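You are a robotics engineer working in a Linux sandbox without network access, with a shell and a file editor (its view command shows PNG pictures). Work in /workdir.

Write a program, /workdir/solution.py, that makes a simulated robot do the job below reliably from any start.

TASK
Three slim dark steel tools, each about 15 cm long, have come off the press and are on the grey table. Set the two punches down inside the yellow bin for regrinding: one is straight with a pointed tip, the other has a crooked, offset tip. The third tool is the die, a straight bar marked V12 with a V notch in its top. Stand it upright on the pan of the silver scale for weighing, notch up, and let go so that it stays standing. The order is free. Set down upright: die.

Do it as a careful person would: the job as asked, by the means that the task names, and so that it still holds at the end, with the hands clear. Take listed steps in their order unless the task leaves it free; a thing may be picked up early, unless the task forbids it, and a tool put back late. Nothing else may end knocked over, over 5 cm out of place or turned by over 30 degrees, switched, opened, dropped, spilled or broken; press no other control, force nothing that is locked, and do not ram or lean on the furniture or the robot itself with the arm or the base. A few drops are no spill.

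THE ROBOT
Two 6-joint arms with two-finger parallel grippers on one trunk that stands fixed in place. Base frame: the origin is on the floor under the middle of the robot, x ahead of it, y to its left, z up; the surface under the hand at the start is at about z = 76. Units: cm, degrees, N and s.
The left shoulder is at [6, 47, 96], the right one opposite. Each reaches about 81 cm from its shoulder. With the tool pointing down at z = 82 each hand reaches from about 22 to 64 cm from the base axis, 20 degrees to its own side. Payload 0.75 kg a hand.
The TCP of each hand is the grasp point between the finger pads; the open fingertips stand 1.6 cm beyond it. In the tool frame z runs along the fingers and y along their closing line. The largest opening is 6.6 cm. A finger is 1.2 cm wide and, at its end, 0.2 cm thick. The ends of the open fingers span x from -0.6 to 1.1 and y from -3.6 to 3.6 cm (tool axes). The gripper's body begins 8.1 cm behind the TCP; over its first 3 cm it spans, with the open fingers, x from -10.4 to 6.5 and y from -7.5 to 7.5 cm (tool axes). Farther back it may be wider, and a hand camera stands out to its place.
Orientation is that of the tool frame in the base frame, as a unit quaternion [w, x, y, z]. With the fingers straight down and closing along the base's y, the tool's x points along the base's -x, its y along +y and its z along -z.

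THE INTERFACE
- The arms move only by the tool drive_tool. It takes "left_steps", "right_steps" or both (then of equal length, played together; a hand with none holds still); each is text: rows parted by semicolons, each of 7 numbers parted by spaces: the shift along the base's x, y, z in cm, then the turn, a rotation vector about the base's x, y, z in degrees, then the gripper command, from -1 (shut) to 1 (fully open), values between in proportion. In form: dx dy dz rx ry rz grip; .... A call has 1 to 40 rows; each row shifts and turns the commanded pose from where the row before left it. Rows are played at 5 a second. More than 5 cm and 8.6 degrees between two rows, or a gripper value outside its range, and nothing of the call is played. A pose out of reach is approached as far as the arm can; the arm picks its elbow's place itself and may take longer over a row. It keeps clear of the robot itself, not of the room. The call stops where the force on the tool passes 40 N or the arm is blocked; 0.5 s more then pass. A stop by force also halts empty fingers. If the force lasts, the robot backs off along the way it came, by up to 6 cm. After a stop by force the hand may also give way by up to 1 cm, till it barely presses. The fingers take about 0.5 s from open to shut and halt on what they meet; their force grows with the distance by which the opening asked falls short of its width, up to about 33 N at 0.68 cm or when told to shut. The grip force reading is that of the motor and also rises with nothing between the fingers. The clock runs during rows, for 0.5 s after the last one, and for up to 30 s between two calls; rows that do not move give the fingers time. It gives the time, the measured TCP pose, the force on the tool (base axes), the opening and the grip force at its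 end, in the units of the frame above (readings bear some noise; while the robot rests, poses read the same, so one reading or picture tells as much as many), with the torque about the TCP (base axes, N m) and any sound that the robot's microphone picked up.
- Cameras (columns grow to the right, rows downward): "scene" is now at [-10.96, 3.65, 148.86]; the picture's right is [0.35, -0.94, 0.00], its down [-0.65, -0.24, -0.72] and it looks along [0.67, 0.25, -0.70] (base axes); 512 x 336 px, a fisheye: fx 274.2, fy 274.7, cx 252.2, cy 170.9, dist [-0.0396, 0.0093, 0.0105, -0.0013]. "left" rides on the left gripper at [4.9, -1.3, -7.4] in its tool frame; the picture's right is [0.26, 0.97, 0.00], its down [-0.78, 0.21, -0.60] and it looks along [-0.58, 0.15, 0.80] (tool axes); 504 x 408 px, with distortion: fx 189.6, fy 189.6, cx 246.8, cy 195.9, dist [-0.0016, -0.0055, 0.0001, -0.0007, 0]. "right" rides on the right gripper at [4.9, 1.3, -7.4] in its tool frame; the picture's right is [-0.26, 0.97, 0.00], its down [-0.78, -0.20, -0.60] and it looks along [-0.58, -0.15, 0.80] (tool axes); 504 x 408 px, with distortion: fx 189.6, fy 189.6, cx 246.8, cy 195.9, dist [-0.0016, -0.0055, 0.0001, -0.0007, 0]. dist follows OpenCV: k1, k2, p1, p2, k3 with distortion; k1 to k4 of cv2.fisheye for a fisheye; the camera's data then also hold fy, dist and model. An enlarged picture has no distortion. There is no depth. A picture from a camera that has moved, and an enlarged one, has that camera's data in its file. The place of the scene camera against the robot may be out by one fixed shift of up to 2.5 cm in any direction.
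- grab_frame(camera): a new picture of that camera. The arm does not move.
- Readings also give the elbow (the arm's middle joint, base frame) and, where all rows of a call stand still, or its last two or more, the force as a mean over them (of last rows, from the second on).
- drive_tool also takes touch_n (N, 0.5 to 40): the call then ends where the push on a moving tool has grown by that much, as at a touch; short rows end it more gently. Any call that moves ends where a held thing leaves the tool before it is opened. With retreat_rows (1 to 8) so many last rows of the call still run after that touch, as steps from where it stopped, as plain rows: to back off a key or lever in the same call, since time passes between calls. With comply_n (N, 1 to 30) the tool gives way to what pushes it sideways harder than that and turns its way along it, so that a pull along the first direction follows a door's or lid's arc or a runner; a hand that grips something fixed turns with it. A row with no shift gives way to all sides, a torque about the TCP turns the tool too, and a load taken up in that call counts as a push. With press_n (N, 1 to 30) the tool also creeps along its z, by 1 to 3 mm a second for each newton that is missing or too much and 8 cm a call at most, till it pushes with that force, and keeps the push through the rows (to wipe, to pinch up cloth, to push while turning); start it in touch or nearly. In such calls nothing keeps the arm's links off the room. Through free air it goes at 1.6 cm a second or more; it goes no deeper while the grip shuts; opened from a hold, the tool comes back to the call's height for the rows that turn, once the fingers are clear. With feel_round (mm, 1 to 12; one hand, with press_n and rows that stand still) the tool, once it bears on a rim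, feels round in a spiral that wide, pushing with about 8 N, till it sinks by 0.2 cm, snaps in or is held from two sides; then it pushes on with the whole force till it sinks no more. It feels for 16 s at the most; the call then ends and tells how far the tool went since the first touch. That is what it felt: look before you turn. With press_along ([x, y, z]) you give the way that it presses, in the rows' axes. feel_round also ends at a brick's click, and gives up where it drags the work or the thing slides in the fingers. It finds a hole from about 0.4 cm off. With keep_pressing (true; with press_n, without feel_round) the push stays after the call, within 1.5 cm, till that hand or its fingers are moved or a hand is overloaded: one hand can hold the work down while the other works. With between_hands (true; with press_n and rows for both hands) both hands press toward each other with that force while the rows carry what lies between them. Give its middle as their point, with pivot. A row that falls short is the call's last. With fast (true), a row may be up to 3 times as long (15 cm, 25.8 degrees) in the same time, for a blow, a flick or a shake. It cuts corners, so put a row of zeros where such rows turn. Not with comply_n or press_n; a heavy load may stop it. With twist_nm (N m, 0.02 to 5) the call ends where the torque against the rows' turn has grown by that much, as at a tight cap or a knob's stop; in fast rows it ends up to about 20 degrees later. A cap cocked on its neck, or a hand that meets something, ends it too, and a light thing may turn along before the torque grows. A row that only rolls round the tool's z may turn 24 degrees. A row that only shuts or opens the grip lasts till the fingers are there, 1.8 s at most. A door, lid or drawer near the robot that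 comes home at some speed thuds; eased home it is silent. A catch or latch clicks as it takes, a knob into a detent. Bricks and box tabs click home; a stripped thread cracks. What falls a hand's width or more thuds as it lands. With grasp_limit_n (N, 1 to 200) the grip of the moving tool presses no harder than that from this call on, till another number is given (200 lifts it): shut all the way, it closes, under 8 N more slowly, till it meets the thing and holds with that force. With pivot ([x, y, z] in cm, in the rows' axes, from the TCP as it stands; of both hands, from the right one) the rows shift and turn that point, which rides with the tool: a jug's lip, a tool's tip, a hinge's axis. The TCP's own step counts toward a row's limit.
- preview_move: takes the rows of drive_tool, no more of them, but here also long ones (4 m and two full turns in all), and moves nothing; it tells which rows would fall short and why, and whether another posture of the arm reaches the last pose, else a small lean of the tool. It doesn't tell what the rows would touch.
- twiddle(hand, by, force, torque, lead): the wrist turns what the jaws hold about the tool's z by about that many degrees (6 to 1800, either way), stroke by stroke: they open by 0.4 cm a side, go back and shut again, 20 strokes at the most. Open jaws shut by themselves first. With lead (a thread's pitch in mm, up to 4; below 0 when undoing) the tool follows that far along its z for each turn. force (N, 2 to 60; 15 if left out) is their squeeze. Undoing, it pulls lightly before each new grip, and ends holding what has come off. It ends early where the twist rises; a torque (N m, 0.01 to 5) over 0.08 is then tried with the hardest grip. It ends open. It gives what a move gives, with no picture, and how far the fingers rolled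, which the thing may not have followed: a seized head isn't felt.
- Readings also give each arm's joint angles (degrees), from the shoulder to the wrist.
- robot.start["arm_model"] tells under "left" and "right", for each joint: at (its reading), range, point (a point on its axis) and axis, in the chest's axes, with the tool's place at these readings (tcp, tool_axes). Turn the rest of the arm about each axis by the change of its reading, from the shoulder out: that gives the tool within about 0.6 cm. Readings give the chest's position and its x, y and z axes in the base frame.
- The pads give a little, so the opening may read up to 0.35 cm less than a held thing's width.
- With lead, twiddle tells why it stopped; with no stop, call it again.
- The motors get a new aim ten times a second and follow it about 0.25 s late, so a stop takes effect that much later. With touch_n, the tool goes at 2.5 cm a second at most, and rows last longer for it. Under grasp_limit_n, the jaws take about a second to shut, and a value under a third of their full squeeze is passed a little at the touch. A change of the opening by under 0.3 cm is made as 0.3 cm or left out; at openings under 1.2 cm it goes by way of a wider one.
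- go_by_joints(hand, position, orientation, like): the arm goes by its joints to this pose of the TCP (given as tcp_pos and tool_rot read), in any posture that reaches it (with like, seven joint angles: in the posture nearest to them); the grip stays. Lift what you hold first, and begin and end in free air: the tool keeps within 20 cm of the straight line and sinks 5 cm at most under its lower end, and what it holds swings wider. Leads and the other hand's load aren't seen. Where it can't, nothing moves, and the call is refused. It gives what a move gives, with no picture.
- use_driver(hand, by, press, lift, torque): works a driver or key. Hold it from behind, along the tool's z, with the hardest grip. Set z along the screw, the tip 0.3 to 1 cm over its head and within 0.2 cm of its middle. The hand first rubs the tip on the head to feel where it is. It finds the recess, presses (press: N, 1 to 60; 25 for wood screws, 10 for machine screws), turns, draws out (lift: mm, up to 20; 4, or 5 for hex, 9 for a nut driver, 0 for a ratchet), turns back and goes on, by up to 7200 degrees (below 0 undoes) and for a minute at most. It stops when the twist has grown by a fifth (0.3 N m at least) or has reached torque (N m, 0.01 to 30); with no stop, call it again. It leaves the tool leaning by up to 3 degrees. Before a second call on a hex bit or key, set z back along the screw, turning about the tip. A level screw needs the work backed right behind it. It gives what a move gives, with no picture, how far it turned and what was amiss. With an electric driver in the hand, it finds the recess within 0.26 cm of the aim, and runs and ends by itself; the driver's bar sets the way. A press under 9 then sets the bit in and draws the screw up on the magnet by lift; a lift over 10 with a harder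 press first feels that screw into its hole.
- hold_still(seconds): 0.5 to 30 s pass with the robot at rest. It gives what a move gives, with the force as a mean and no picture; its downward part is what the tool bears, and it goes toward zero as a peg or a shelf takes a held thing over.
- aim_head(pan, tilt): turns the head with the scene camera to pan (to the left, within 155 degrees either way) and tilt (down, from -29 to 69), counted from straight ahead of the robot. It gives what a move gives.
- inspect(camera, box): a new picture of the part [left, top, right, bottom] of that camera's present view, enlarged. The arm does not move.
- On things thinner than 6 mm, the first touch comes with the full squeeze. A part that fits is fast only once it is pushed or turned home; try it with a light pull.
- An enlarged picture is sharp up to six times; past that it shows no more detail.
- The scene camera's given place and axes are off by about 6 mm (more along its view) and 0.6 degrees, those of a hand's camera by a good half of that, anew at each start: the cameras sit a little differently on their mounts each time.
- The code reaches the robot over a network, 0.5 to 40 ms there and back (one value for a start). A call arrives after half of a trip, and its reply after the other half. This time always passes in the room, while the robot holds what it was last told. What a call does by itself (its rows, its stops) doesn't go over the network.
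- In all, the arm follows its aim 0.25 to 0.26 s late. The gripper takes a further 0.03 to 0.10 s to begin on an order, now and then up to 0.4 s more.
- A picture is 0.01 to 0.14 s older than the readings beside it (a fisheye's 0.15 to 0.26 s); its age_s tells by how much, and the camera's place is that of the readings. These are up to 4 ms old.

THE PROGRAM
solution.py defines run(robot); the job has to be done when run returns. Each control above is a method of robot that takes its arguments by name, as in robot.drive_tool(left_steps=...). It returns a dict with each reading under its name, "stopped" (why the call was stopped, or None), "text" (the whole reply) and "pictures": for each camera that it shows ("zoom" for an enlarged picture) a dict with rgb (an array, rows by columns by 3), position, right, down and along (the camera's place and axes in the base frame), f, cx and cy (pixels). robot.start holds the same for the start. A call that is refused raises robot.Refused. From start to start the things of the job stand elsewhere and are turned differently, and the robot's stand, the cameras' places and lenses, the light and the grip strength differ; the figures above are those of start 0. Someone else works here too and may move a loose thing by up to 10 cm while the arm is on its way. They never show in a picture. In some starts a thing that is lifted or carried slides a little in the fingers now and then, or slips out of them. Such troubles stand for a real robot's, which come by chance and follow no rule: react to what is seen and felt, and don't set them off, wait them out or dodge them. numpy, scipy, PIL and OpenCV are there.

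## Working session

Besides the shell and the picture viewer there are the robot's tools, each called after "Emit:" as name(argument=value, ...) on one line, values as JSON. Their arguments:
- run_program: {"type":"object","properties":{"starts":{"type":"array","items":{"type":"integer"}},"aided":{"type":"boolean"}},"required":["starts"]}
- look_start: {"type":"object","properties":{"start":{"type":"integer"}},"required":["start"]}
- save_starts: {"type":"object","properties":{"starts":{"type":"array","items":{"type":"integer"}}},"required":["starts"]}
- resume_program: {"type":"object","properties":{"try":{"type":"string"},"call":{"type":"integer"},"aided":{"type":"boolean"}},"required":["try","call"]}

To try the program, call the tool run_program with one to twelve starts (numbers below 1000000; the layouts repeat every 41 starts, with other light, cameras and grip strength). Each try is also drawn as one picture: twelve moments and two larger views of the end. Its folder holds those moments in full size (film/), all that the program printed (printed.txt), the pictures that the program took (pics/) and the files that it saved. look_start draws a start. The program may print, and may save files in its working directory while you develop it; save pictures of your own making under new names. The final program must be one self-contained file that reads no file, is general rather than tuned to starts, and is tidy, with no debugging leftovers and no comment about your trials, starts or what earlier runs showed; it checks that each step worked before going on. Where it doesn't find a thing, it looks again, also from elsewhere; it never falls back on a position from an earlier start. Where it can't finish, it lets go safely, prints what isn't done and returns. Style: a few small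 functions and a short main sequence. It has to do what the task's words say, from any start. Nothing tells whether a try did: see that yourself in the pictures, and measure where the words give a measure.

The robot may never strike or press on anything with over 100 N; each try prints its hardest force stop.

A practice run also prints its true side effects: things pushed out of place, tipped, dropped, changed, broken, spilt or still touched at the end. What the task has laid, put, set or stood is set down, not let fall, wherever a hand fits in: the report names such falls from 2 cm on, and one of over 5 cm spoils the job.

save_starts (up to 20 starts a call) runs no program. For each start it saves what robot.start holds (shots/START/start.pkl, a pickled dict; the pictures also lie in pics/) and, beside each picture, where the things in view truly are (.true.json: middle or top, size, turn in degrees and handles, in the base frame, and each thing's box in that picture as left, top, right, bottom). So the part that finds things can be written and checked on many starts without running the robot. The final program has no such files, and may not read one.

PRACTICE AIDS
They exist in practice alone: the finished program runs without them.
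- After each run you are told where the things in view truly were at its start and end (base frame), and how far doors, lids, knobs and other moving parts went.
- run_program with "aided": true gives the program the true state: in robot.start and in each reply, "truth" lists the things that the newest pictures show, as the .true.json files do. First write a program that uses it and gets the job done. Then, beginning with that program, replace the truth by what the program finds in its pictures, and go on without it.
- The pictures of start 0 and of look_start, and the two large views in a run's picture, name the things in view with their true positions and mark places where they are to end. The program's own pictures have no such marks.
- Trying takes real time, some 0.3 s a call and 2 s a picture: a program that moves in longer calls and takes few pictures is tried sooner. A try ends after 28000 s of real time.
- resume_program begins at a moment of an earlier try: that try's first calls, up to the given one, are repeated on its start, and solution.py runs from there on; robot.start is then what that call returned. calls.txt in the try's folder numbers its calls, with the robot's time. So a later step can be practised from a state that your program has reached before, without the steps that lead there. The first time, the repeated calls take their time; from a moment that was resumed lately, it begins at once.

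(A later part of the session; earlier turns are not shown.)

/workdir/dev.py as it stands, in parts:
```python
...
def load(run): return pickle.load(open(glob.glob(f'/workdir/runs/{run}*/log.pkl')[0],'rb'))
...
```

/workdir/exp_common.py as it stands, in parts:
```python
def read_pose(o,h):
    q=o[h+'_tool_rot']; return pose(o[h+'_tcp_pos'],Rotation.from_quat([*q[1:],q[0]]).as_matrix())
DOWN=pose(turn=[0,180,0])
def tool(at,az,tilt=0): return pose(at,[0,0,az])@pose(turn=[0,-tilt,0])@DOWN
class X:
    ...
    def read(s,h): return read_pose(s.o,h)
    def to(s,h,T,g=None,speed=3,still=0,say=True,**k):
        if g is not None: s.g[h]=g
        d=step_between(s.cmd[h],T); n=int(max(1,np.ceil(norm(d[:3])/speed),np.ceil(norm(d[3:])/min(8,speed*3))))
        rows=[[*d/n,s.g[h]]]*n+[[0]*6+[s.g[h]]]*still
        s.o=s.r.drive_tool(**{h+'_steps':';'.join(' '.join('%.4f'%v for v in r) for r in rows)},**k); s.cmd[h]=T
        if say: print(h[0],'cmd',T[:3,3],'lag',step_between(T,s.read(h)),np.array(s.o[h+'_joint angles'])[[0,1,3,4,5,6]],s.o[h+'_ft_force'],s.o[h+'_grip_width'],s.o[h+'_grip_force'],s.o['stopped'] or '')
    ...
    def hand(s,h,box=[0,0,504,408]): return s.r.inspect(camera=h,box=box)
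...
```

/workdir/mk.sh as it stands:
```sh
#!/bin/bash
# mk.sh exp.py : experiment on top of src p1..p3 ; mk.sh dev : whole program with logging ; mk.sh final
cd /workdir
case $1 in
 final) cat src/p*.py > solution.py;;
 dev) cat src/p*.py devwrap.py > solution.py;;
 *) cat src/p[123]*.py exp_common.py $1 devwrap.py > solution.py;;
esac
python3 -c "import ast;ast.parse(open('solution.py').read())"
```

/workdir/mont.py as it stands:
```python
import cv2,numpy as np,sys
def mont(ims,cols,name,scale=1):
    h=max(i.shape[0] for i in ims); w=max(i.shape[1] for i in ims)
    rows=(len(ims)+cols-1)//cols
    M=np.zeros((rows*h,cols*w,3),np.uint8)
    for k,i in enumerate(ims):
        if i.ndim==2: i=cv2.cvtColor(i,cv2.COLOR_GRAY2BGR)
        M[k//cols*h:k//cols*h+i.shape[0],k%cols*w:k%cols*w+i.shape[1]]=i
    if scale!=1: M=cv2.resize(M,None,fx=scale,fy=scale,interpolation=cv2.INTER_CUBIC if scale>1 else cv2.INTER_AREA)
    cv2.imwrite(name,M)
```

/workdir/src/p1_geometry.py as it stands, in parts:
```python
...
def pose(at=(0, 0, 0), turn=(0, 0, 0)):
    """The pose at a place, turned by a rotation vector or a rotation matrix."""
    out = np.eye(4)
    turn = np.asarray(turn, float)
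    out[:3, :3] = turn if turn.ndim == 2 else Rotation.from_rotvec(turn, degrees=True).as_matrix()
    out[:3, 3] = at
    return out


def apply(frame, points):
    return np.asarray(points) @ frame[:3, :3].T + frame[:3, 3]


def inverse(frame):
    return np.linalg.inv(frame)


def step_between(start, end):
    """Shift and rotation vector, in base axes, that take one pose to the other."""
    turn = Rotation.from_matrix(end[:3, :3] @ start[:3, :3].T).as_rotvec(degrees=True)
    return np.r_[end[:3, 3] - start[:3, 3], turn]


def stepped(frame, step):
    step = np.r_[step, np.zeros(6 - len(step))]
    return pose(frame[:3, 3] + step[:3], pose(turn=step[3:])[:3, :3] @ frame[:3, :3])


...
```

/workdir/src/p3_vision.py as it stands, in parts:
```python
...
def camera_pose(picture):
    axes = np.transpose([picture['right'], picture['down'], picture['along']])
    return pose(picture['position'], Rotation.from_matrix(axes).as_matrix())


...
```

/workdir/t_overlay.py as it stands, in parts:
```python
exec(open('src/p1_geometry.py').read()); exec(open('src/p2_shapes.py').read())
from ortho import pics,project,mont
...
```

View /workdir/start0/pics/000_scene.png

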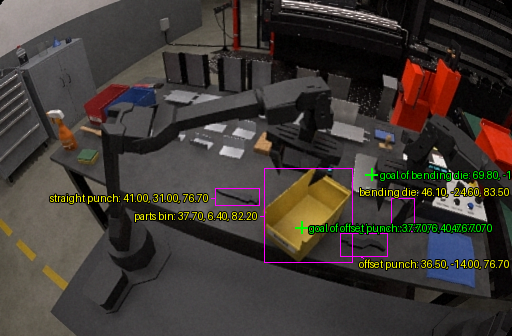

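View /workdir/runs/007_start9/film.png

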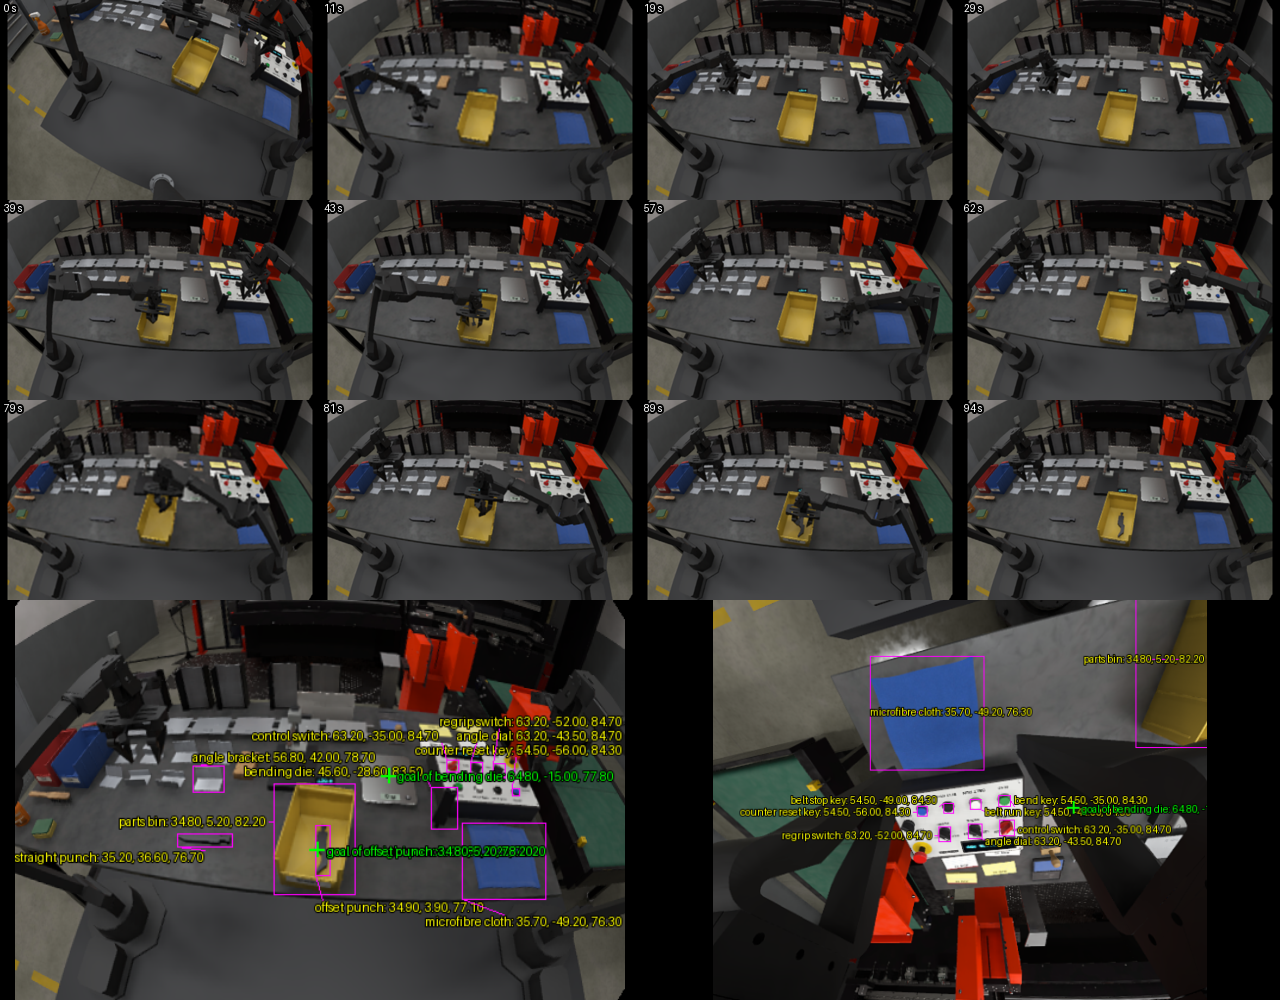

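```bash
cd /workdir && cat runs/007_start9/printed.txt | cut -c1-220; python3 - <<'E'
from dev import *
L=load('007')
print(L[0][2].keys())
print(L[0][2]['arm_model'])
for n,k,o in L[:4]: print(n,o.keys())
print(L[3][2]['text'])
print(L[0][2]['truth'])
E
```

```text
r cmd [ 30. -30. 108.] lag [0.22 0.22 0.11 0.15 1.23 0.02] [ 34.9 -11.   98.2   0.7  93.9   5. ] [11.9, 8.5, 7.8] 6.6 0.0 
l cmd [ 36.    35.2  102.85] lag [ 0.11 -0.26  0.11 -0.08  2.51  0.32] [ 21.2  -4.8 101.4   1.   85.7 -68.7] [10.8, -4.0, 2.6] 6.6 0.0 
l cmd [36.   35.2  81.85] lag [ 0.2   0.    0.79 -0.57  1.21  0.08] [ 20.8  11.7 124.3   1.2  45.  -70. ] [1.8, -1.7, 5.5] 6.6 0.0 
l cmd [35.84 35.2  80.42] lag [ 0.18  0.17  0.71 -0.86  1.38  0.14] [ 20.9  13.3 125.9   0.7  41.  -69.6] [3.0, -0.3, 6.4] 6.6 0.2 
l cmd [35.82 35.06 80.19] lag [ 0.09  0.12  0.82 -0.7   1.38  0.29] [ 21.6  13.4 126.1  -0.2  40.7 -68.2] [2.3, -0.4, 5.9] 6.6 0.0 
l cmd [35.91 35.08 77.03] lag [ 0.12 -0.04  2.09 -0.77  0.97 -0.04] [ 21.8  16.4 126.7  -0.2  36.5 -68.3] [3.8, -1.4, 4.1] 6.6 0.1 stopped in row 4 (left hand): the force on the tool passed its limit at 51 N (the reading
l cmd [35.89 35.21 76.02] lag [ 0.22 -0.15  3.1  -1.08  0.4  -0.13] [ 21.6  16.4 126.8   0.1  36.2 -68.7] [-5.5, 0.6, 31.0] 6.6 0.1 
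l cmd [35.89 35.21 76.02] lag [ 0.46 -0.25  3.05 -1.33 -0.33  0.34] [ 21.6  16.5 126.8   0.1  35.4 -68.3] [-5.8, 0.9, 24.7] 0.0 16.9 
   TRUTH [([35.3, 36.5, 76.8], -175.0, 90, [76.0, 77.5])]
l cmd [35.89 35.21 79.02] lag [-0.34  0.13  1.22 -0.6   2.02  0.37] [ 21.5  14.5 126.6   0.1  39.9 -68.4] [-1.7, 1.0, -9.6] 0.0 16.8 
   TRUTH [([35.2, 36.6, 76.7], -86.0, 90, [76.0, 77.5])]
l cmd [35.89 35.21 96.02] lag [ 0.2   0.02  1.36 -0.6   2.02  0.37] [ 21.3  -3.6 111.1   0.1  73.6 -68.5] [1.2, -1.3, -8.6] 0.0 16.5 
   TRUTH [([35.2, 36.6, 76.7], -86.0, 90, [76.0, 77.5])]
   TRUTH [([35.2, 36.6, 76.7], -86.0, 90, [76.0, 77.5])]
l cmd [ 32.2   7.6 100.3] lag [ 0.53  0.03  1.9   0.43 -0.6  -0.31] [56.1 24.  63.7 -0.6 92.4 49.7] [-10.2, 16.9, -7.5] 0.0 16.4 
l cmd [31.78  7.58 96.38] lag [ 0.58 -0.03  1.84  0.8  -0.5  -0.09] [56.4 24.1 71.1 -0.3 85.1 50.6] [5.2, -6.8, 4.6] 0.0 16.8 
l cmd [31.65  7.62 95.64] lag [ 0.62 -0.03  1.49  1.06 -0.4   0.15] [56.4 24.1 73.2 -0.1 83.  50.6] [6.7, -9.2, 4.2] 0.0 16.5 
   TRUTH [([35.2, 36.6, 76.7], -86.0, 90, [76.0, 77.5])]
l cmd [31.58  7.63 81.81] lag [ 0.38  0.    2.37  0.12 -0.7   0.08] [56.5 31.  87.8  0.3 60.2 50.2] [1.5, -2.2, 5.0] 0.0 15.4 
   TRUTH [([35.2, 36.6, 76.7], -86.0, 90, [76.0, 77.5])]
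l cmd [31.82  7.6  78.93] lag [ 0.25 -0.06  2.39 -0.11 -0.69 -0.12] [56.5 34.5 88.   0.2 57.4 50.1] [0.5, -0.8, 5.0] 0.0 16.4 
   TRUTH [([35.2, 36.6, 76.7], -86.0, 90, [76.0, 77.5])]
l cmd [31.82  7.6  78.93] lag [ 0.24 -0.04  2.39 -0.1  -0.57 -0.12] [56.5 34.5 87.9  0.2 57.5 50.1] [-3.1, 4.0, -1.1] 4.0 0.1 
   TRUTH [([35.2, 36.6, 76.7], -86.0, 90, [76.0, 77.5])]
out the tool's z of: [220.0, -120.0]
chest position: [0.03, 0.0, 96.01]
chest axes: [[1.0, 0.0, 0.0], [0.0, 1.0, 0.0], [0.0, 0.0, 1.0]]
head pan, tilt: [5.0, 47.9]
stops so far: 1, the hardest at 51 N
l cmd [31.82  7.6  98.93] lag [ 0.37 -0.15  0.2   2.15  0.8  -0.14] [56.4 25.6 67.1  0.1 89.8 50.2] [-1.2, -0.4, -8.3] 4.0 0.1 
l cmd [ 30.  40. 108.] lag [ 0.8  -0.42  2.03  0.34  0.34 -0.11] [ 16.8 -18.2 101.2  -0.2  97.4  16.7] [6.7, -2.2, -0.9] 6.6 0.0 
r cmd [ 32.9  -17.6  102.85] lag [-0.1  -0.32 -0.11 -0.97  1.62 -0.65] [ 47.1   8.4  85.7   0.5  87.8 -42.3] [-11.4, -11.1, -6.4] 6.6 0.1 
r cmd [ 32.9  -17.6   81.85] lag [ 0.2   0.14  0.43 -0.4   0.89 -0.08] [ 47.3  23.  106.3   0.5  51.6 -42.9] [3.4, 2.3, 5.2] 6.6 0.1 
r cmd [ 32.74 -17.71  80.71] lag [ 0.09  0.11  0.36 -0.4   1.12 -0.15] [ 47.5  23.8 108.    0.2  48.6 -42.6] [2.5, 2.2, 6.7] 6.6 0.0 
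r cmd [ 32.8  -17.71  80.53] lag [-0.03  0.08  0.27 -0.31  1.12 -0.29] [ 47.6  23.9 108.5   0.1  47.6 -42.4] [2.6, 3.7, 4.2] 6.6 0.0 
r cmd [ 32.93 -17.68  77.58] lag [ 0.04  0.12  0.51 -0.15  1.12 -0.45] [ 47.5  27.7 108.8   0.1  43.4 -42.6] [1.1, 2.9, 5.9] 6.6 0.1 
r cmd [ 32.87 -17.71  77.39] lag [ 0.15  0.07  0.43 -0.18  0.95 -0.1 ] [ 47.4  28.  108.8  -0.2  43.1 -42.8] [2.9, 0.9, 5.7] 6.6 0.1 
r cmd [ 32.87 -17.71  77.39] lag [ 0.1   0.05  0.32 -0.35  1.11 -0.02] [ 47.5  28.2 108.8  -0.2  43.1 -42.8] [0.0, 0.4, 6.0] 1.79 21.3 
   TRUTH [([31.8, -14.0, 76.7], -158.0, 90, [76.0, 77.5])]
r cmd [ 32.87 -17.71  80.39] lag [-0.65 -0.83 -1.77 -2.7   3.13 -0.12] [ 47.5  26.9 108.8  -0.2  47.5 -42.7] [3.5, 3.5, -13.7] 1.79 20.9 
   TRUTH [([31.1, -14.9, 77.4], 69.0, 85, [75.9, 78.8])]
r cmd [ 32.87 -17.71  97.39] lag [-0.15 -0.27 -1.89 -2.87  3.29 -0.2 ] [ 47.5  11.8  95.1  -0.3  76.7 -42.7] [1.3, 0.8, -12.4] 1.79 21.2 
   TRUTH [([31.6, -14.5, 93.8], 79.0, 79, [91.5, 96.0])]
   TRUTH [([31.7, -14.7, 93.3], 86.0, 67, [89.6, 97.0])]
r cmd [ 31.8   3.  100.3] lag [ 0.17 -0.84 -0.87 -0.19  0.7   3.25] [ 62.   53.3  16.6   0.6 110.6  65. ] [-7.5, -16.0, -6.4] 1.79 20.8 
r cmd [31.66  3.67 98.6 ] lag [ 0.06 -0.78 -2.91 -2.    1.96  3.09] [ 62.6  53.9  23.1   0.4 105.4  68. ] [15.6, 27.0, 1.2] 1.79 21.2 
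r cmd [31.73  3.76 99.88] lag [ 0.   -0.74 -3.35 -2.35  1.89  3.27] [ 62.8  51.6  25.8   0.  103.3  68.6] [18.1, 33.5, 2.5] 1.79 21.6 
   TRUTH [([35.0, 3.7, 93.7], -4.0, 67, [90.0, 97.4])]
r cmd [31.8   3.74 86.65] lag [-0.2  -0.99  6.94 -3.46  2.41  3.43] [62.8 48.8 36.9  0.  95.6 68.6] [-12.4, -24.7, -11.1] 1.79 21.4 stopped in row 5 (right hand): the force on the tool passed its limit at 40 N (the readi
   TRUTH [([34.8, 3.4, 90.8], -3.0, 66, [87.0, 94.5])]
r cmd [32.    3.99 74.36] lag [-0.19 -0.79  8.48 -2.5   1.81  3.49] [62.8 50.8 53.8  0.  74.3 68.6] [-0.2, 2.4, 5.2] 1.79 21.0 
   TRUTH [([35.1, 4.0, 80.1], -9.0, 67, [76.4, 83.8])]
r cmd [32.    3.99 74.36] lag [-0.17 -0.75  8.39 -2.4   1.68  3.6 ] [62.8 50.8 53.9  0.  74.  68.7] [7.6, 13.9, 0.1] 3.98 0.0 
   TRUTH [([34.9, 3.9, 77.1], 63.0, 90, [76.4, 77.9])]
out the tool's z of: [100.0, -240.0]
chest position: [0.03, 0.0, 96.01]
chest axes: [[1.0, 0.0, 0.0], [0.0, 1.0, 0.0], [0.0, 0.0, 1.0]]
head pan, tilt: [5.0, 47.9]
stops so far: 2, the hardest at 51 N
r cmd [32.    3.99 94.36] lag [-0.28 -1.03  5.04 -2.61  1.82  3.49] [ 62.8  54.1  15.2   0.  109.7  68.7] [-5.9, -10.9, -1.2] 3.98 0.0 
r cmd [ 30. -40. 108.] lag [ 0.41 -0.65  5.03 -2.41  2.98  3.44] [ 15.8 -16.6  94.1  -1.6 106.   11.9] [2.2, 1.2, -5.9] 6.58 0.0 
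dict_keys(['stopped', 'text', 'time_s', 'left_tcp_pos', 'left_tool_rot', 'left_ft_force', 'left_torque', 'left_grip_width', 'left_grip_force', 'left_joint angles', 'left_elbow', 'right_tcp_pos', 'right_tool_rot', 'right_ft_force', 'right_torque', 'right_grip_width', 'right_grip_force', 'right_joint angles', 'right_elbow', 'chest position', 'chest axes', 'head pan, tilt', 'truth', 'pictures', 'arm_model'])
{'left': {'at': [59.74, 9.22, 0.0, 76.17, -0.01, 95.26, 59.66], 'range': [[-175.0, 175.0], [-104.0, 70.0], [0.0, 0.0], [2.0, 178.0], [-175.0, 175.0], [-105.0, 126.0], [-175.0, 175.0]], 'point': [[6.0, 47.0, -4.8], [6.0, 47.0, 0.0], [6.0, 47.0, 0.0], [11.38, 37.77, 28.66], [21.43, 20.55, 30.27], [26.45, 11.94, 31.07], [26.4, 12.05, 20.6]], 'axis': [[0.0, 0.0, -1.0], [0.8637, 0.5039, 0.0], [0.0, 0.0, 0.0], [0.8637, 0.5039, 0.0], [-0.5023, 0.8609, -0.0804], [0.8637, 0.504, 0.0002], [0.0055, -0.0098, 0.9999]], 'slides': [False, False, False, False, False, False, False], 'tcp': [26.35, 12.14, 11.1], 'tool_axes': [[-1.0, 0.0006, 0.0047], [0.0007, 1.0, 0.0098], [-0.0047, 0.0098, -0.9999]]}, 'right': {'at': [60.01, 14.25, 0.0, 60.11, 0.0, 106.36, 59.92], 'range': [[-175.0, 175.0], [-104.0, 70.0], [0.0, 0.0], [2.0, 178.0], [-175.0, 175.0], [-105.0, 126.0], [-175.0, 175.0]], 'point': [[6.0, -47.0, -4.81], [6.0, -47.0, 0.0], [6.0, -47.0, 0.0], [12.58, -35.61, 27.61], [22.2, -18.92, 33.0], [27.02, -10.58, 35.7], [26.95, -10.7, 25.23]], 'axis': [[0.0, 0.0, 1.0], [-0.8661, 0.4999, 0.0], [0.0, 0.0, 0.0], [-0.8661, 0.4999, 0.0], [0.4813, 0.834, 0.2696], [-0.8661, 0.4999, -0.0001], [-0.0062, -0.0109, -0.9999]], 'slides': [False, False, False, False, False, False, False], 'tcp': [26.9, -10.8, 15.73], 'tool_axes': [[-1.0, -0.0007, 0.0054], [-0.0008, 0.9999, -0.0109], [-0.0054, -0.0109, -0.9999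]]}}
start dict_keys(['stopped', 'text', 'time_s', 'left_tcp_pos', 'left_tool_rot', 'left_ft_force', 'left_torque', 'left_grip_width', 'left_grip_force', 'left_joint angles', 'left_elbow', 'right_tcp_pos', 'right_tool_rot', 'right_ft_force', 'right_torque', 'right_grip_width', 'right_grip_force', 'right_joint angles', 'right_elbow', 'chest position', 'chest axes', 'head pan, tilt', 'truth', 'pictures', 'arm_model'])
aim_head dict_keys(['stopped', 'text', 'time_s', 'left_tcp_pos', 'left_tool_rot', 'left_ft_force', 'left_torque', 'left_grip_width', 'left_grip_force', 'left_joint angles', 'left_elbow', 'right_tcp_pos', 'right_tool_rot', 'right_ft_force', 'right_torque', 'right_grip_width', 'right_grip_force', 'right_joint angles', 'right_elbow', 'chest position', 'chest axes', 'head pan, tilt', 'truth', 'pictures'])
drive_tool dict_keys(['stopped', 'text', 'time_s', 'left_tcp_pos', 'left_tool_rot', 'left_ft_force', 'left_torque', 'left_grip_width', 'left_grip_force', 'left_joint angles', 'left_elbow', 'right_tcp_pos', 'right_tool_rot', 'right_ft_force', 'right_torque', 'right_grip_width', 'right_grip_force', 'right_joint angles', 'right_elbow', "right joints allow a turn about the tool's z of", 'chest position', 'chest axes', 'head pan, tilt', 'truth', 'pictures'])
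drive_tool dict_keys(['stopped', 'text', 'time_s', 'left_tcp_pos', 'left_tool_rot', 'left_ft_force', 'left_torque', 'left_grip_width', 'left_grip_force', 'left_joint angles', 'left_elbow', 'right_tcp_pos', 'right_tool_rot', 'right_ft_force', 'right_torque', 'right_grip_width', 'right_grip_force', 'right_joint angles', 'right_elbow', "left joints allow a turn about the tool's z of", 'chest position', 'chest axes', 'head pan, tilt', 'truth', 'pictures'])
time_s: 6.1
left_tcp_pos: [36.11, 34.94, 102.96]
left_tool_rot: [-0.015, 0.705, 0.709, -0.016]
left_ft_force: [10.8, -4.0, 2.6]
left_torque: [-0.03, 0.12, 0.02]
left_grip_width: 6.6
left_grip_force: 0.0
left_joint angles: [21.2, -4.8, 0.0, 101.4, 1.0, 85.7, -68.7]
left_elbow: [9.21, 45.81, 126.42]
right_tcp_pos: [30.18, -29.92, 108.0]
right_tool_rot: [-0.011, -0.258, 0.966, 0.003]
right_ft_force: [9.7, 7.6, 5.7]
right_torque: [-0.24, 0.21, -0.05]
right_grip_width: 6.6
right_grip_force: 0.1
right_joint angles: [34.7, -11.2, 0.0, 98.6, 0.8, 93.7, 4.8]
right_elbow: [6.0, -47.0, 126.6]
left joints allow a turn about the tool's z of: [100.0, -240.0]
chest position: [0.03, 0.0, 96.01]
chest axes: [[1.0, 0.0, 0.0], [0.0, 1.0, 0.0], [0.0, 0.0, 1.0]]
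head pan, tilt: [5.0, 47.9]
[{'name': 'straight punch', 'centre': [36.0, 31.0, 76.7], 'size': [1.5, 2.8, 15.6], 'yaw': -90.0, 'tilt': 90, 'foot_top_z': [76.0, 77.5]}, {'name': 'parts bin', 'centre': [34.8, 5.2, 82.2], 'size': [15.0, 23.5, 12.5], 'yaw': -96.0, 'tilt': 0, 'foot_top_z': [76.0, 88.5], 'handles': [[23.4, 6.4, 82.5]]}, {'name': 'offset punch', 'centre': [31.5, -14.0, 76.7], 'size': [1.5, 3.8, 15.0], 'yaw': -171.0, 'tilt': 90, 'foot_top_z': [76.0, 77.5]}, {'name': 'bending die', 'centre': [45.6, -28.6, 83.5], 'size': [1.5, 4.0, 15.0], 'yaw': -21.0, 'tilt': 0, 'foot_top_z': [76.0, 91.0]}, {'name': 'parts scale pan', 'top': [64.8, -15.0, 77.8], 'size': [14.6, 14.0], 'yaw': -90.0}, {'name': 'parts scale tare button', 'centre': [54.4, -20.5, 77.9], 'handles': [[54.4, -20.5, 78.1]], 'moves': 'slides', 'axis': [0.0, 0.0, -1.0], 'now': -0.0, 'shut_open': [0.0, 0.2]}]
```

```bash
cd /workdir && python3 - <<'E'
import re
s=open('src/p1_geometry.py').read()
s=s.replace('''    """The pose at a place, turned by a rotation vector or a rotation matrix."""
    out = np.eye(4)
    turn = np.asarray(turn, float)
    out[:3, :3] = turn if turn.ndim == 2 else Rotation.from_rotvec(turn, degrees=True).as_matrix()
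    out[:3, 3] = at
    return out


def apply(frame, points):
    return np.asarray(points) @ frame[:3, :3].T + frame[:3, 3]
''','''    """The pose at a place, turned by a rotation or a rotation vector. Stacks of either give a stack of poses."""
    matrix = (turn if isinstance(turn, Rotation) else Rotation.from_rotvec(turn, degrees=True)).as_matrix()
    out = np.zeros(np.broadcast_shapes(np.shape(at)[:-1], matrix.shape[:-2]) + (4, 4))
    out[..., :3, :3], out[..., :3, 3], out[..., 3, 3] = matrix, at, 1
    return out


def turn_of(frame):
    return Rotation.from_matrix(frame[..., :3, :3])


def apply(frame, points):
    shift = frame[:3, 3] if frame.ndim == 2 else frame[:, None, :3, 3]
    return np.asarray(points) @ frame[..., :3, :3].swapaxes(-1, -2) + shift
''')
s=s.replace('''    turn = Rotation.from_matrix(end[:3, :3] @ start[:3, :3].T).as_rotvec(degrees=True)
    return np.r_[end[:3, 3] - start[:3, 3], turn]
''','''    return np.r_[end[:3, 3] - start[:3, 3], (turn_of(end) * turn_of(start).inv()).as_rotvec(degrees=True)]
''')
s=s.replace("pose(turn=step[3:])[:3, :3] @ frame[:3, :3])","Rotation.from_rotvec(step[3:], degrees=True) * turn_of(frame))")
s+='''

def excess(value, limit):
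    return np.maximum(value - limit, 0)


def bearing(vector):
    return np.degrees(np.arctan2(vector[..., 1], vector[..., 0]))


def box(xs, ys, zs):
    return np.array([(x, y, z) for x in xs for y in ys for z in zs], float)
'''
open('src/p1_geometry.py','w').write(s)
s=open('src/p3_vision.py').read()
s=s.replace("Rotation.from_matrix(axes).as_matrix())","Rotation.from_matrix(axes))")
open('src/p3_vision.py','w').write(s)
for f in ('dev.py','exp_common.py'):
    s=open(f).read(); s=s.replace("q[0]]).as_matrix())","q[0]]))"); open(f,'w').write(s)
E
cat > e3.py <<'E'
def run(robot):
    x=X(robot)
    robot.aim_head(pan=0,tilt=46)
    x.hand('left'); x.hand('right')
    x.to('left',tool([30,48,108],0)); x.to('right',tool([30,-48,108],0))
    p=robot.grab_frame(camera='scene')['pictures']['scene']
    K=np.array([[p['f'],0,p['cx']],[0,p['fy'],p['cy']],[0,0,1]])
    for cx in (32,56):
        for cy in (-36,-12,12,36):
            P=box((cx-19,cx+19),(cy-19,cy+19),(76,)); P=np.vstack([P,[[cx+13,cy,91]]])
            q=cv2.fisheye.projectPoints(apply(inverse(camera_pose(p)),P)[None],np.zeros(3),np.zeros(3),K,np.array(p['dist'],float))[0][0]
            lo,hi=np.maximum(q.min(0),0),np.minimum(q.max(0),[512,336])
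            o=robot.inspect(camera='scene',box=[int(v) for v in (*lo,*hi)]); print(cx,cy,lo,hi,o['pictures']['zoom']['rgb'].shape,o['pictures']['zoom']['f'],o['time_s'] if 'time_s' in o else o.keys())
    x.to('left',tool([28,22,106],-50)); x.to('right',tool([28,-26,106],40))
    x.hand('left'); x.hand('right')
E
./mk.sh e3.py
```

```text
(no output)
```

Emit:
run_program(starts=[1,4,7,12,16,17,18,19,21,22,28,30], aided=true)

```text
start 1: the program ran to its end; ended at 12 s after 18 calls; force stops 0; side effects: none; picture: runs/008_start1/film.png
truly, at the start (base frame, cm): straight punch middle [36.0, 31.0, 76.7], turned -90.0 degrees; parts bin middle [43.4, 9.7, 82.2], turned 2.0 degrees; offset punch middle [31.5, -14.0, 76.7], turned -171.0 degrees; bending die middle [37.8, -25.3, 83.5], turned 141.0 degrees; parts scale pan top [64.8, -15.0, 77.8], turned -90.0 degrees; parts scale tare button middle [54.4, -20.5, 77.9], slid to -0.0 (shut 0.0, open 0.2); bend key middle [54.5, -35.0, 84.3], slid to -0.0 (shut 0.0, open 0.5)
truly, at the end (base frame, cm): straight punch middle [36.0, 31.0, 76.7], turned -90.0 degrees; parts bin middle [43.4, 9.7, 82.2], turned 2.0 degrees; offset punch middle [31.5, -14.0, 76.7], turned -171.0 degrees; bending die middle [37.8, -25.3, 83.5], turned 141.0 degrees; parts scale pan top [64.8, -15.0, 77.8], turned -90.0 degrees; belt run key middle [54.5, -42.0, 84.3], slid to -0.0 (shut 0.0, open 0.5); microfibre cloth middle [35.7, -49.2, 76.3], its own corners [[24.8, -37.9, 76.3], [24.3, -59.4, 76.4], [45.9, -60.0, 76.3], [46.4, -38.6, 76.4]], 100% lying open; parts scale tare button middle [54.4, -20.5, 77.9], slid to -0.0 (shut 0.0, open 0.2); belt stop key middle [54.5, -49.0, 84.3], slid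 to -0.0 (shut 0.0, open 0.5); control switch middle [63.2, -35.0, 84.7], turned to 45.0 degrees (shut -45.0, open 45.0)
truly, parts that move: parts scale tare button slides from 0 (shut) to 2 (open) mm: -0 at the start, -0 to -0 on the way, -0 at the end; bend key slides from 0 (shut) to 5 (open) mm: -0 at the start, -0 to -0 on the way, -0 at the end; belt stop key slides from 0 (shut) to 5 (open) mm: -0 at the start, -0 to -0 on the way, -0 at the end; back gauge switch turns from -45 (shut) to 45 (open) degrees: -45 at the start, -45 to -45 on the way, -45 at the end; angle dial turns from -50 (shut) to 50 (open) degrees: -50 at the start, -50 to -50 on the way, -50 at the end; regrip switch turns from -45 (shut) to 45 (open) degrees: -45 at the start, -45 to -45 on the way, -45 at the end; control switch turns from -45 (shut) to 45 (open) degrees: 45 at the start, 45 to 45 on the way, 45 at the end; belt run key slides from 0 (shut) to 5 (open) mm: -0 at the start, -0 to -0 on the way, -0 at the end
l cmd [ 30.  48. 108.] lag [ 0.    0.14  0.34 -0.57  0.92 -0.11] [ -3.2 -21.7 107.4   0.6  95.2  -3.3] [9.9, 0.7, 7.9] 6.6 0.0 
r cmd [ 30. -48. 108.] lag [ 0.15 -0.01  0.42  0.8   0.34  0.23] [ -3.  -21.8 107.4   0.7  94.8  -3.1] [9.2, -0.1, 8.4] 6.6 0.0 
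32 -36 [300.41 170.47] [425.6  292.05] (512, 512, 3) 800.1 dict_keys(['stopped', 'text', '2.92 times; it has an f, cx and cy of its own', 'truth', 'pictures'])
32 -12 [226.28 170.52] [360.18 293.98] (512, 512, 3) 917.8 dict_keys(['stopped', 'text', '3.35 times; it has an f, cx and cy of its own', 'truth', 'pictures'])
32 12 [143.93 170.6 ] [277.83 293.93] (512, 512, 3) 916.2 dict_keys(['stopped', 'text', '3.34 times; it has an f, cx and cy of its own', 'truth', 'pictures'])
32 36 [ 78.5  170.69] [203.47 292.18] (512, 512, 3) 794.6 dict_keys(['stopped', 'text', '2.90 times; it has an f, cx and cy of its own', 'truth', 'pictures'])
56 -36 [293.18 124.19] [405.89 221.26] (512, 512, 3) 1042.3 dict_keys(['stopped', 'text', '3.80 times; it has an f, cx and cy of its own', 'truth', 'pictures'])
56 -12 [229.79 122.27] [346.12 221.93] (512, 512, 3) 1141.0 dict_keys(['stopped', 'text', '4.16 times; it has an f, cx and cy of its own', 'truth', 'pictures'])
56 12 [157.84 122.33] [274.16 221.88] (512, 512, 3) 1139.8 dict_keys(['stopped', 'text', '4.16 times; it has an f, cx and cy of its own', 'truth', 'pictures'])
56 36 [ 98.08 124.37] [210.63 221.37] (512, 512, 3) 1037.2 dict_keys(['stopped', 'text', '3.78 times; it has an f, cx and cy of its own', 'truth', 'pictures'])
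l cmd [ 28.  22. 106.] lag [-0.18  0.49  0.42 -0.64  0.8   0.35] [47.8 -5.8 96.   1.  90.  -1.9] [-8.7, 8.7, -6.8] 6.6 0.1 
r cmd [ 28. -26. 106.] lag [-0.37 -0.48  0.26  0.48  1.03 -0.38] [ 42.8 -11.3 101.9   1.   89.8   3.2] [-9.8, -9.0, -6.6] 6.6 0.0

start 4: the program ran to its end; ended at 12 s after 18 calls; force stops 0; side effects: none; picture: runs/008_start4/film.png
truly, at the start (base frame, cm): straight punch middle [36.0, 31.0, 76.7], turned -90.0 degrees; parts bin middle [34.2, 9.9, 82.2], turned 3.0 degrees; offset punch middle [31.5, -14.0, 76.7], turned -171.0 degrees; bending die middle [42.7, -15.5, 83.5], turned 123.0 degrees; parts scale pan top [64.8, -15.0, 77.8], turned -90.0 degrees; gauge slider middle [70.7, 14.7, 92.0], slid to 0.0 (shut 0.0, open 9.8); parts scale tare button middle [54.4, -20.5, 77.9], slid to -0.0 (shut 0.0, open 0.2); bend key middle [54.5, -35.0, 84.3], slid to -0.0 (shut 0.0, open 0.5)
truly, at the end (base frame, cm): straight punch middle [36.0, 31.0, 76.7], turned -90.0 degrees; parts bin middle [34.2, 9.9, 82.2], turned 3.0 degrees; offset punch middle [31.5, -14.0, 76.7], turned -171.0 degrees; bending die middle [42.7, -15.5, 83.5], turned 123.0 degrees; parts scale pan top [64.8, -15.0, 77.8], turned -90.0 degrees; belt run key middle [54.5, -42.0, 84.3], slid to -0.0 (shut 0.0, open 0.5); microfibre cloth middle [35.7, -49.2, 76.3], its own corners [[24.8, -37.9, 76.3], [24.3, -59.4, 76.4], [45.9, -60.0, 76.3], [46.5, -38.6, 76.4]], 100% lying open; parts scale tare button middle [54.4, -20.5, 77.9], slid to -0.0 (shut 0.0, open 0.2); belt stop key middle [54.5, -49.0, 84.3], slid to -0.0 (shut 0.0, open 0.5); control switch middle [63.2, -35.0, 84.7], turned to 45.0 degrees (shut -45.0, open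 45.0)
truly, parts that move: gauge slider slides from 0 (shut) to 98 (open) mm: 0 at the start, 0 to 0 on the way, 0 at the end; parts scale tare button slides from 0 (shut) to 2 (open) mm: -0 at the start, -0 to -0 on the way, -0 at the end; bend key slides from 0 (shut) to 5 (open) mm: -0 at the start, -0 to -0 on the way, -0 at the end; belt stop key slides from 0 (shut) to 5 (open) mm: -0 at the start, -0 to -0 on the way, -0 at the end; belt run key slides from 0 (shut) to 5 (open) mm: -0 at the start, -0 to -0 on the way, -0 at the end; counter reset key slides from 0 (shut) to 5 (open) mm: -0 at the start, -0 to -0 on the way, -0 at the end; back gauge switch turns from -45 (shut) to 45 (open) degrees: -45 at the start, -45 to -45 on the way, -45 at the end; angle dial turns from -50 (shut) to 50 (open) degrees: -50 at the start, -50 to -50 on the way, -50 at the end
l cmd [ 30.  48. 108.] lag [ 0.53  0.07 -0.01 -0.46  0.57 -0.23] [ -2.9 -20.9 107.4   0.5  94.2  -3.1] [11.0, -0.3, 3.9] 6.6 0.0 
r cmd [ 30. -48. 108.] lag [-0.09  0.05  0.56  0.57  0.34  0.23] [ -2.8 -22.3 107.5   0.6  95.2  -3.1] [7.0, 0.1, 8.7] 6.6 0.0 
32 -36 [301.05 170.53] [425.96 291.99] (512, 512, 3) 806.7 dict_keys(['stopped', 'text', '2.94 times; it has an f, cx and cy of its own', 'truth', 'pictures'])
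32 -12 [226.66 170.4 ] [360.54 293.71] (512, 512, 3) 917.8 dict_keys(['stopped', 'text', '3.35 times; it has an f, cx and cy of its own', 'truth', 'pictures'])
32 12 [144.32 170.29] [278.21 293.78] (512, 512, 3) 917.8 dict_keys(['stopped', 'text', '3.35 times; it has an f, cx and cy of its own', 'truth', 'pictures'])
32 36 [ 78.9  170.23] [204.11 291.82] (512, 512, 3) 791.7 dict_keys(['stopped', 'text', '2.89 times; it has an f, cx and cy of its own', 'truth', 'pictures'])
56 -36 [293.91 124.2 ] [406.42 221.17] (512, 512, 3) 1031.1 dict_keys(['stopped', 'text', '3.76 times; it has an f, cx and cy of its own', 'truth', 'pictures'])
56 -12 [230.36 122.13] [346.67 221.66] (512, 512, 3) 1151.0 dict_keys(['stopped', 'text', '4.20 times; it has an f, cx and cy of its own', 'truth', 'pictures'])
56 12 [158.4  122.04] [274.72 221.72] (512, 512, 3) 1151.0 dict_keys(['stopped', 'text', '4.20 times; it has an f, cx and cy of its own', 'truth', 'pictures'])
56 36 [ 98.62 123.96] [211.36 221.03] (512, 512, 3) 1030.2 dict_keys(['stopped', 'text', '3.76 times; it has an f, cx and cy of its own', 'truth', 'pictures'])
l cmd [ 28.  22. 106.] lag [-0.01  0.39  0.11 -0.18  0.97  0.61] [47.7 -5.2 95.9  0.9 89.9 -1.8] [-8.9, 10.6, -7.4] 6.6 0.1 
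r cmd [ 28. -26. 106.] lag [-0.42 -0.86  0.2   0.26  0.95 -0.48] [ 42.5 -11.7 102.5   0.8  89.8   3. ] [-9.3, -8.7, -6.8] 6.6 0.0

start 7: the program ran to its end; ended at 13 s after 18 calls; force stops 0; side effects: none; picture: runs/008_start7/film.png
truly, at the start (base frame, cm): straight punch middle [36.0, 31.0, 76.7], turned -90.0 degrees; parts bin middle [35.5, 6.9, 82.2], turned 111.0 degrees; offset punch middle [31.5, -14.0, 76.7], turned -171.0 degrees; bending die middle [36.6, -15.9, 83.5], turned 143.0 degrees; parts scale pan top [64.8, -15.0, 77.8], turned -90.0 degrees; parts scale tare button middle [54.4, -20.5, 77.9], slid to -0.0 (shut 0.0, open 0.2); bend key middle [54.5, -35.0, 84.3], slid to -0.0 (shut 0.0, open 0.5)
truly, at the end (base frame, cm): straight punch middle [36.0, 31.0, 76.7], turned -90.0 degrees; parts bin middle [35.5, 6.9, 82.2], turned 111.0 degrees; offset punch middle [31.5, -14.0, 76.7], turned -171.0 degrees; bending die middle [36.6, -15.9, 83.5], turned 143.0 degrees; parts scale pan top [64.8, -15.0, 77.8], turned -90.0 degrees; belt run key middle [54.5, -42.0, 84.3], slid to -0.0 (shut 0.0, open 0.5); microfibre cloth middle [35.7, -49.2, 76.3], its own corners [[24.8, -37.9, 76.3], [24.3, -59.4, 76.4], [45.9, -60.0, 76.3], [46.4, -38.6, 76.4]], 100% lying open; parts scale tare button middle [54.4, -20.5, 77.9], slid to -0.0 (shut 0.0, open 0.2); belt stop key middle [54.5, -49.0, 84.3], slid to -0.0 (shut 0.0, open 0.5); control switch middle [63.2, -35.0, 84.7], turned to 45.0 degrees (shut -45.0, open 45.0)
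truly, parts that move: parts scale tare button slides from 0 (shut) to 2 (open) mm: -0 at the start, -0 to -0 on the way, -0 at the end; bend key slides from 0 (shut) to 5 (open) mm: -0 at the start, -0 to -0 on the way, -0 at the end; belt stop key slides from 0 (shut) to 5 (open) mm: -0 at the start, -0 to -0 on the way, -0 at the end; belt run key slides from 0 (shut) to 5 (open) mm: -0 at the start, -0 to -0 on the way, -0 at the end; counter reset key slides from 0 (shut) to 5 (open) mm: -0 at the start, -0 to -0 on the way, -0 at the end; back gauge switch turns from -45 (shut) to 45 (open) degrees: -45 at the start, -45 to -45 on the way, -45 at the end; regrip switch turns from -45 (shut) to 45 (open) degrees: -45 at the start, -45 to -45 on the way, -45 at the end; angle dial turns from -50 (shut) to 50 (open) degrees: -50 at the start, -50 to -50 on the way, -50 at the end
l cmd [ 30.  48. 108.] lag [ 0.01 -0.02  0.36 -0.92  0.46  0.11] [ -3.  -21.9 107.6   0.9  94.9  -2.9] [8.6, -0.5, 3.3] 6.59 0.1 
r cmd [ 30. -48. 108.] lag [0.04 0.2  0.4  0.69 0.34 0.23] [ -2.4 -22.  107.6   0.6  94.8  -2.6] [7.2, 1.3, 1.6] 6.59 0.2 
32 -36 [300.41 171.03] [425.63 292.62] (512, 512, 3) 800.1 dict_keys(['stopped', 'text', '2.92 times; it has an f, cx and cy of its own', 'truth', 'pictures'])
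32 -12 [226.28 171.11] [360.19 294.56] (512, 512, 3) 916.2 dict_keys(['stopped', 'text', '3.34 times; it has an f, cx and cy of its own', 'truth', 'pictures'])
32 12 [143.92 171.19] [277.83 294.51] (512, 512, 3) 914.6 dict_keys(['stopped', 'text', '3.34 times; it has an f, cx and cy of its own', 'truth', 'pictures'])
32 36 [ 78.48 171.25] [203.47 292.75] (512, 512, 3) 794.6 dict_keys(['stopped', 'text', '2.90 times; it has an f, cx and cy of its own', 'truth', 'pictures'])
56 -36 [293.18 124.75] [405.9  221.84] (512, 512, 3) 1042.3 dict_keys(['stopped', 'text', '3.80 times; it has an f, cx and cy of its own', 'truth', 'pictures'])
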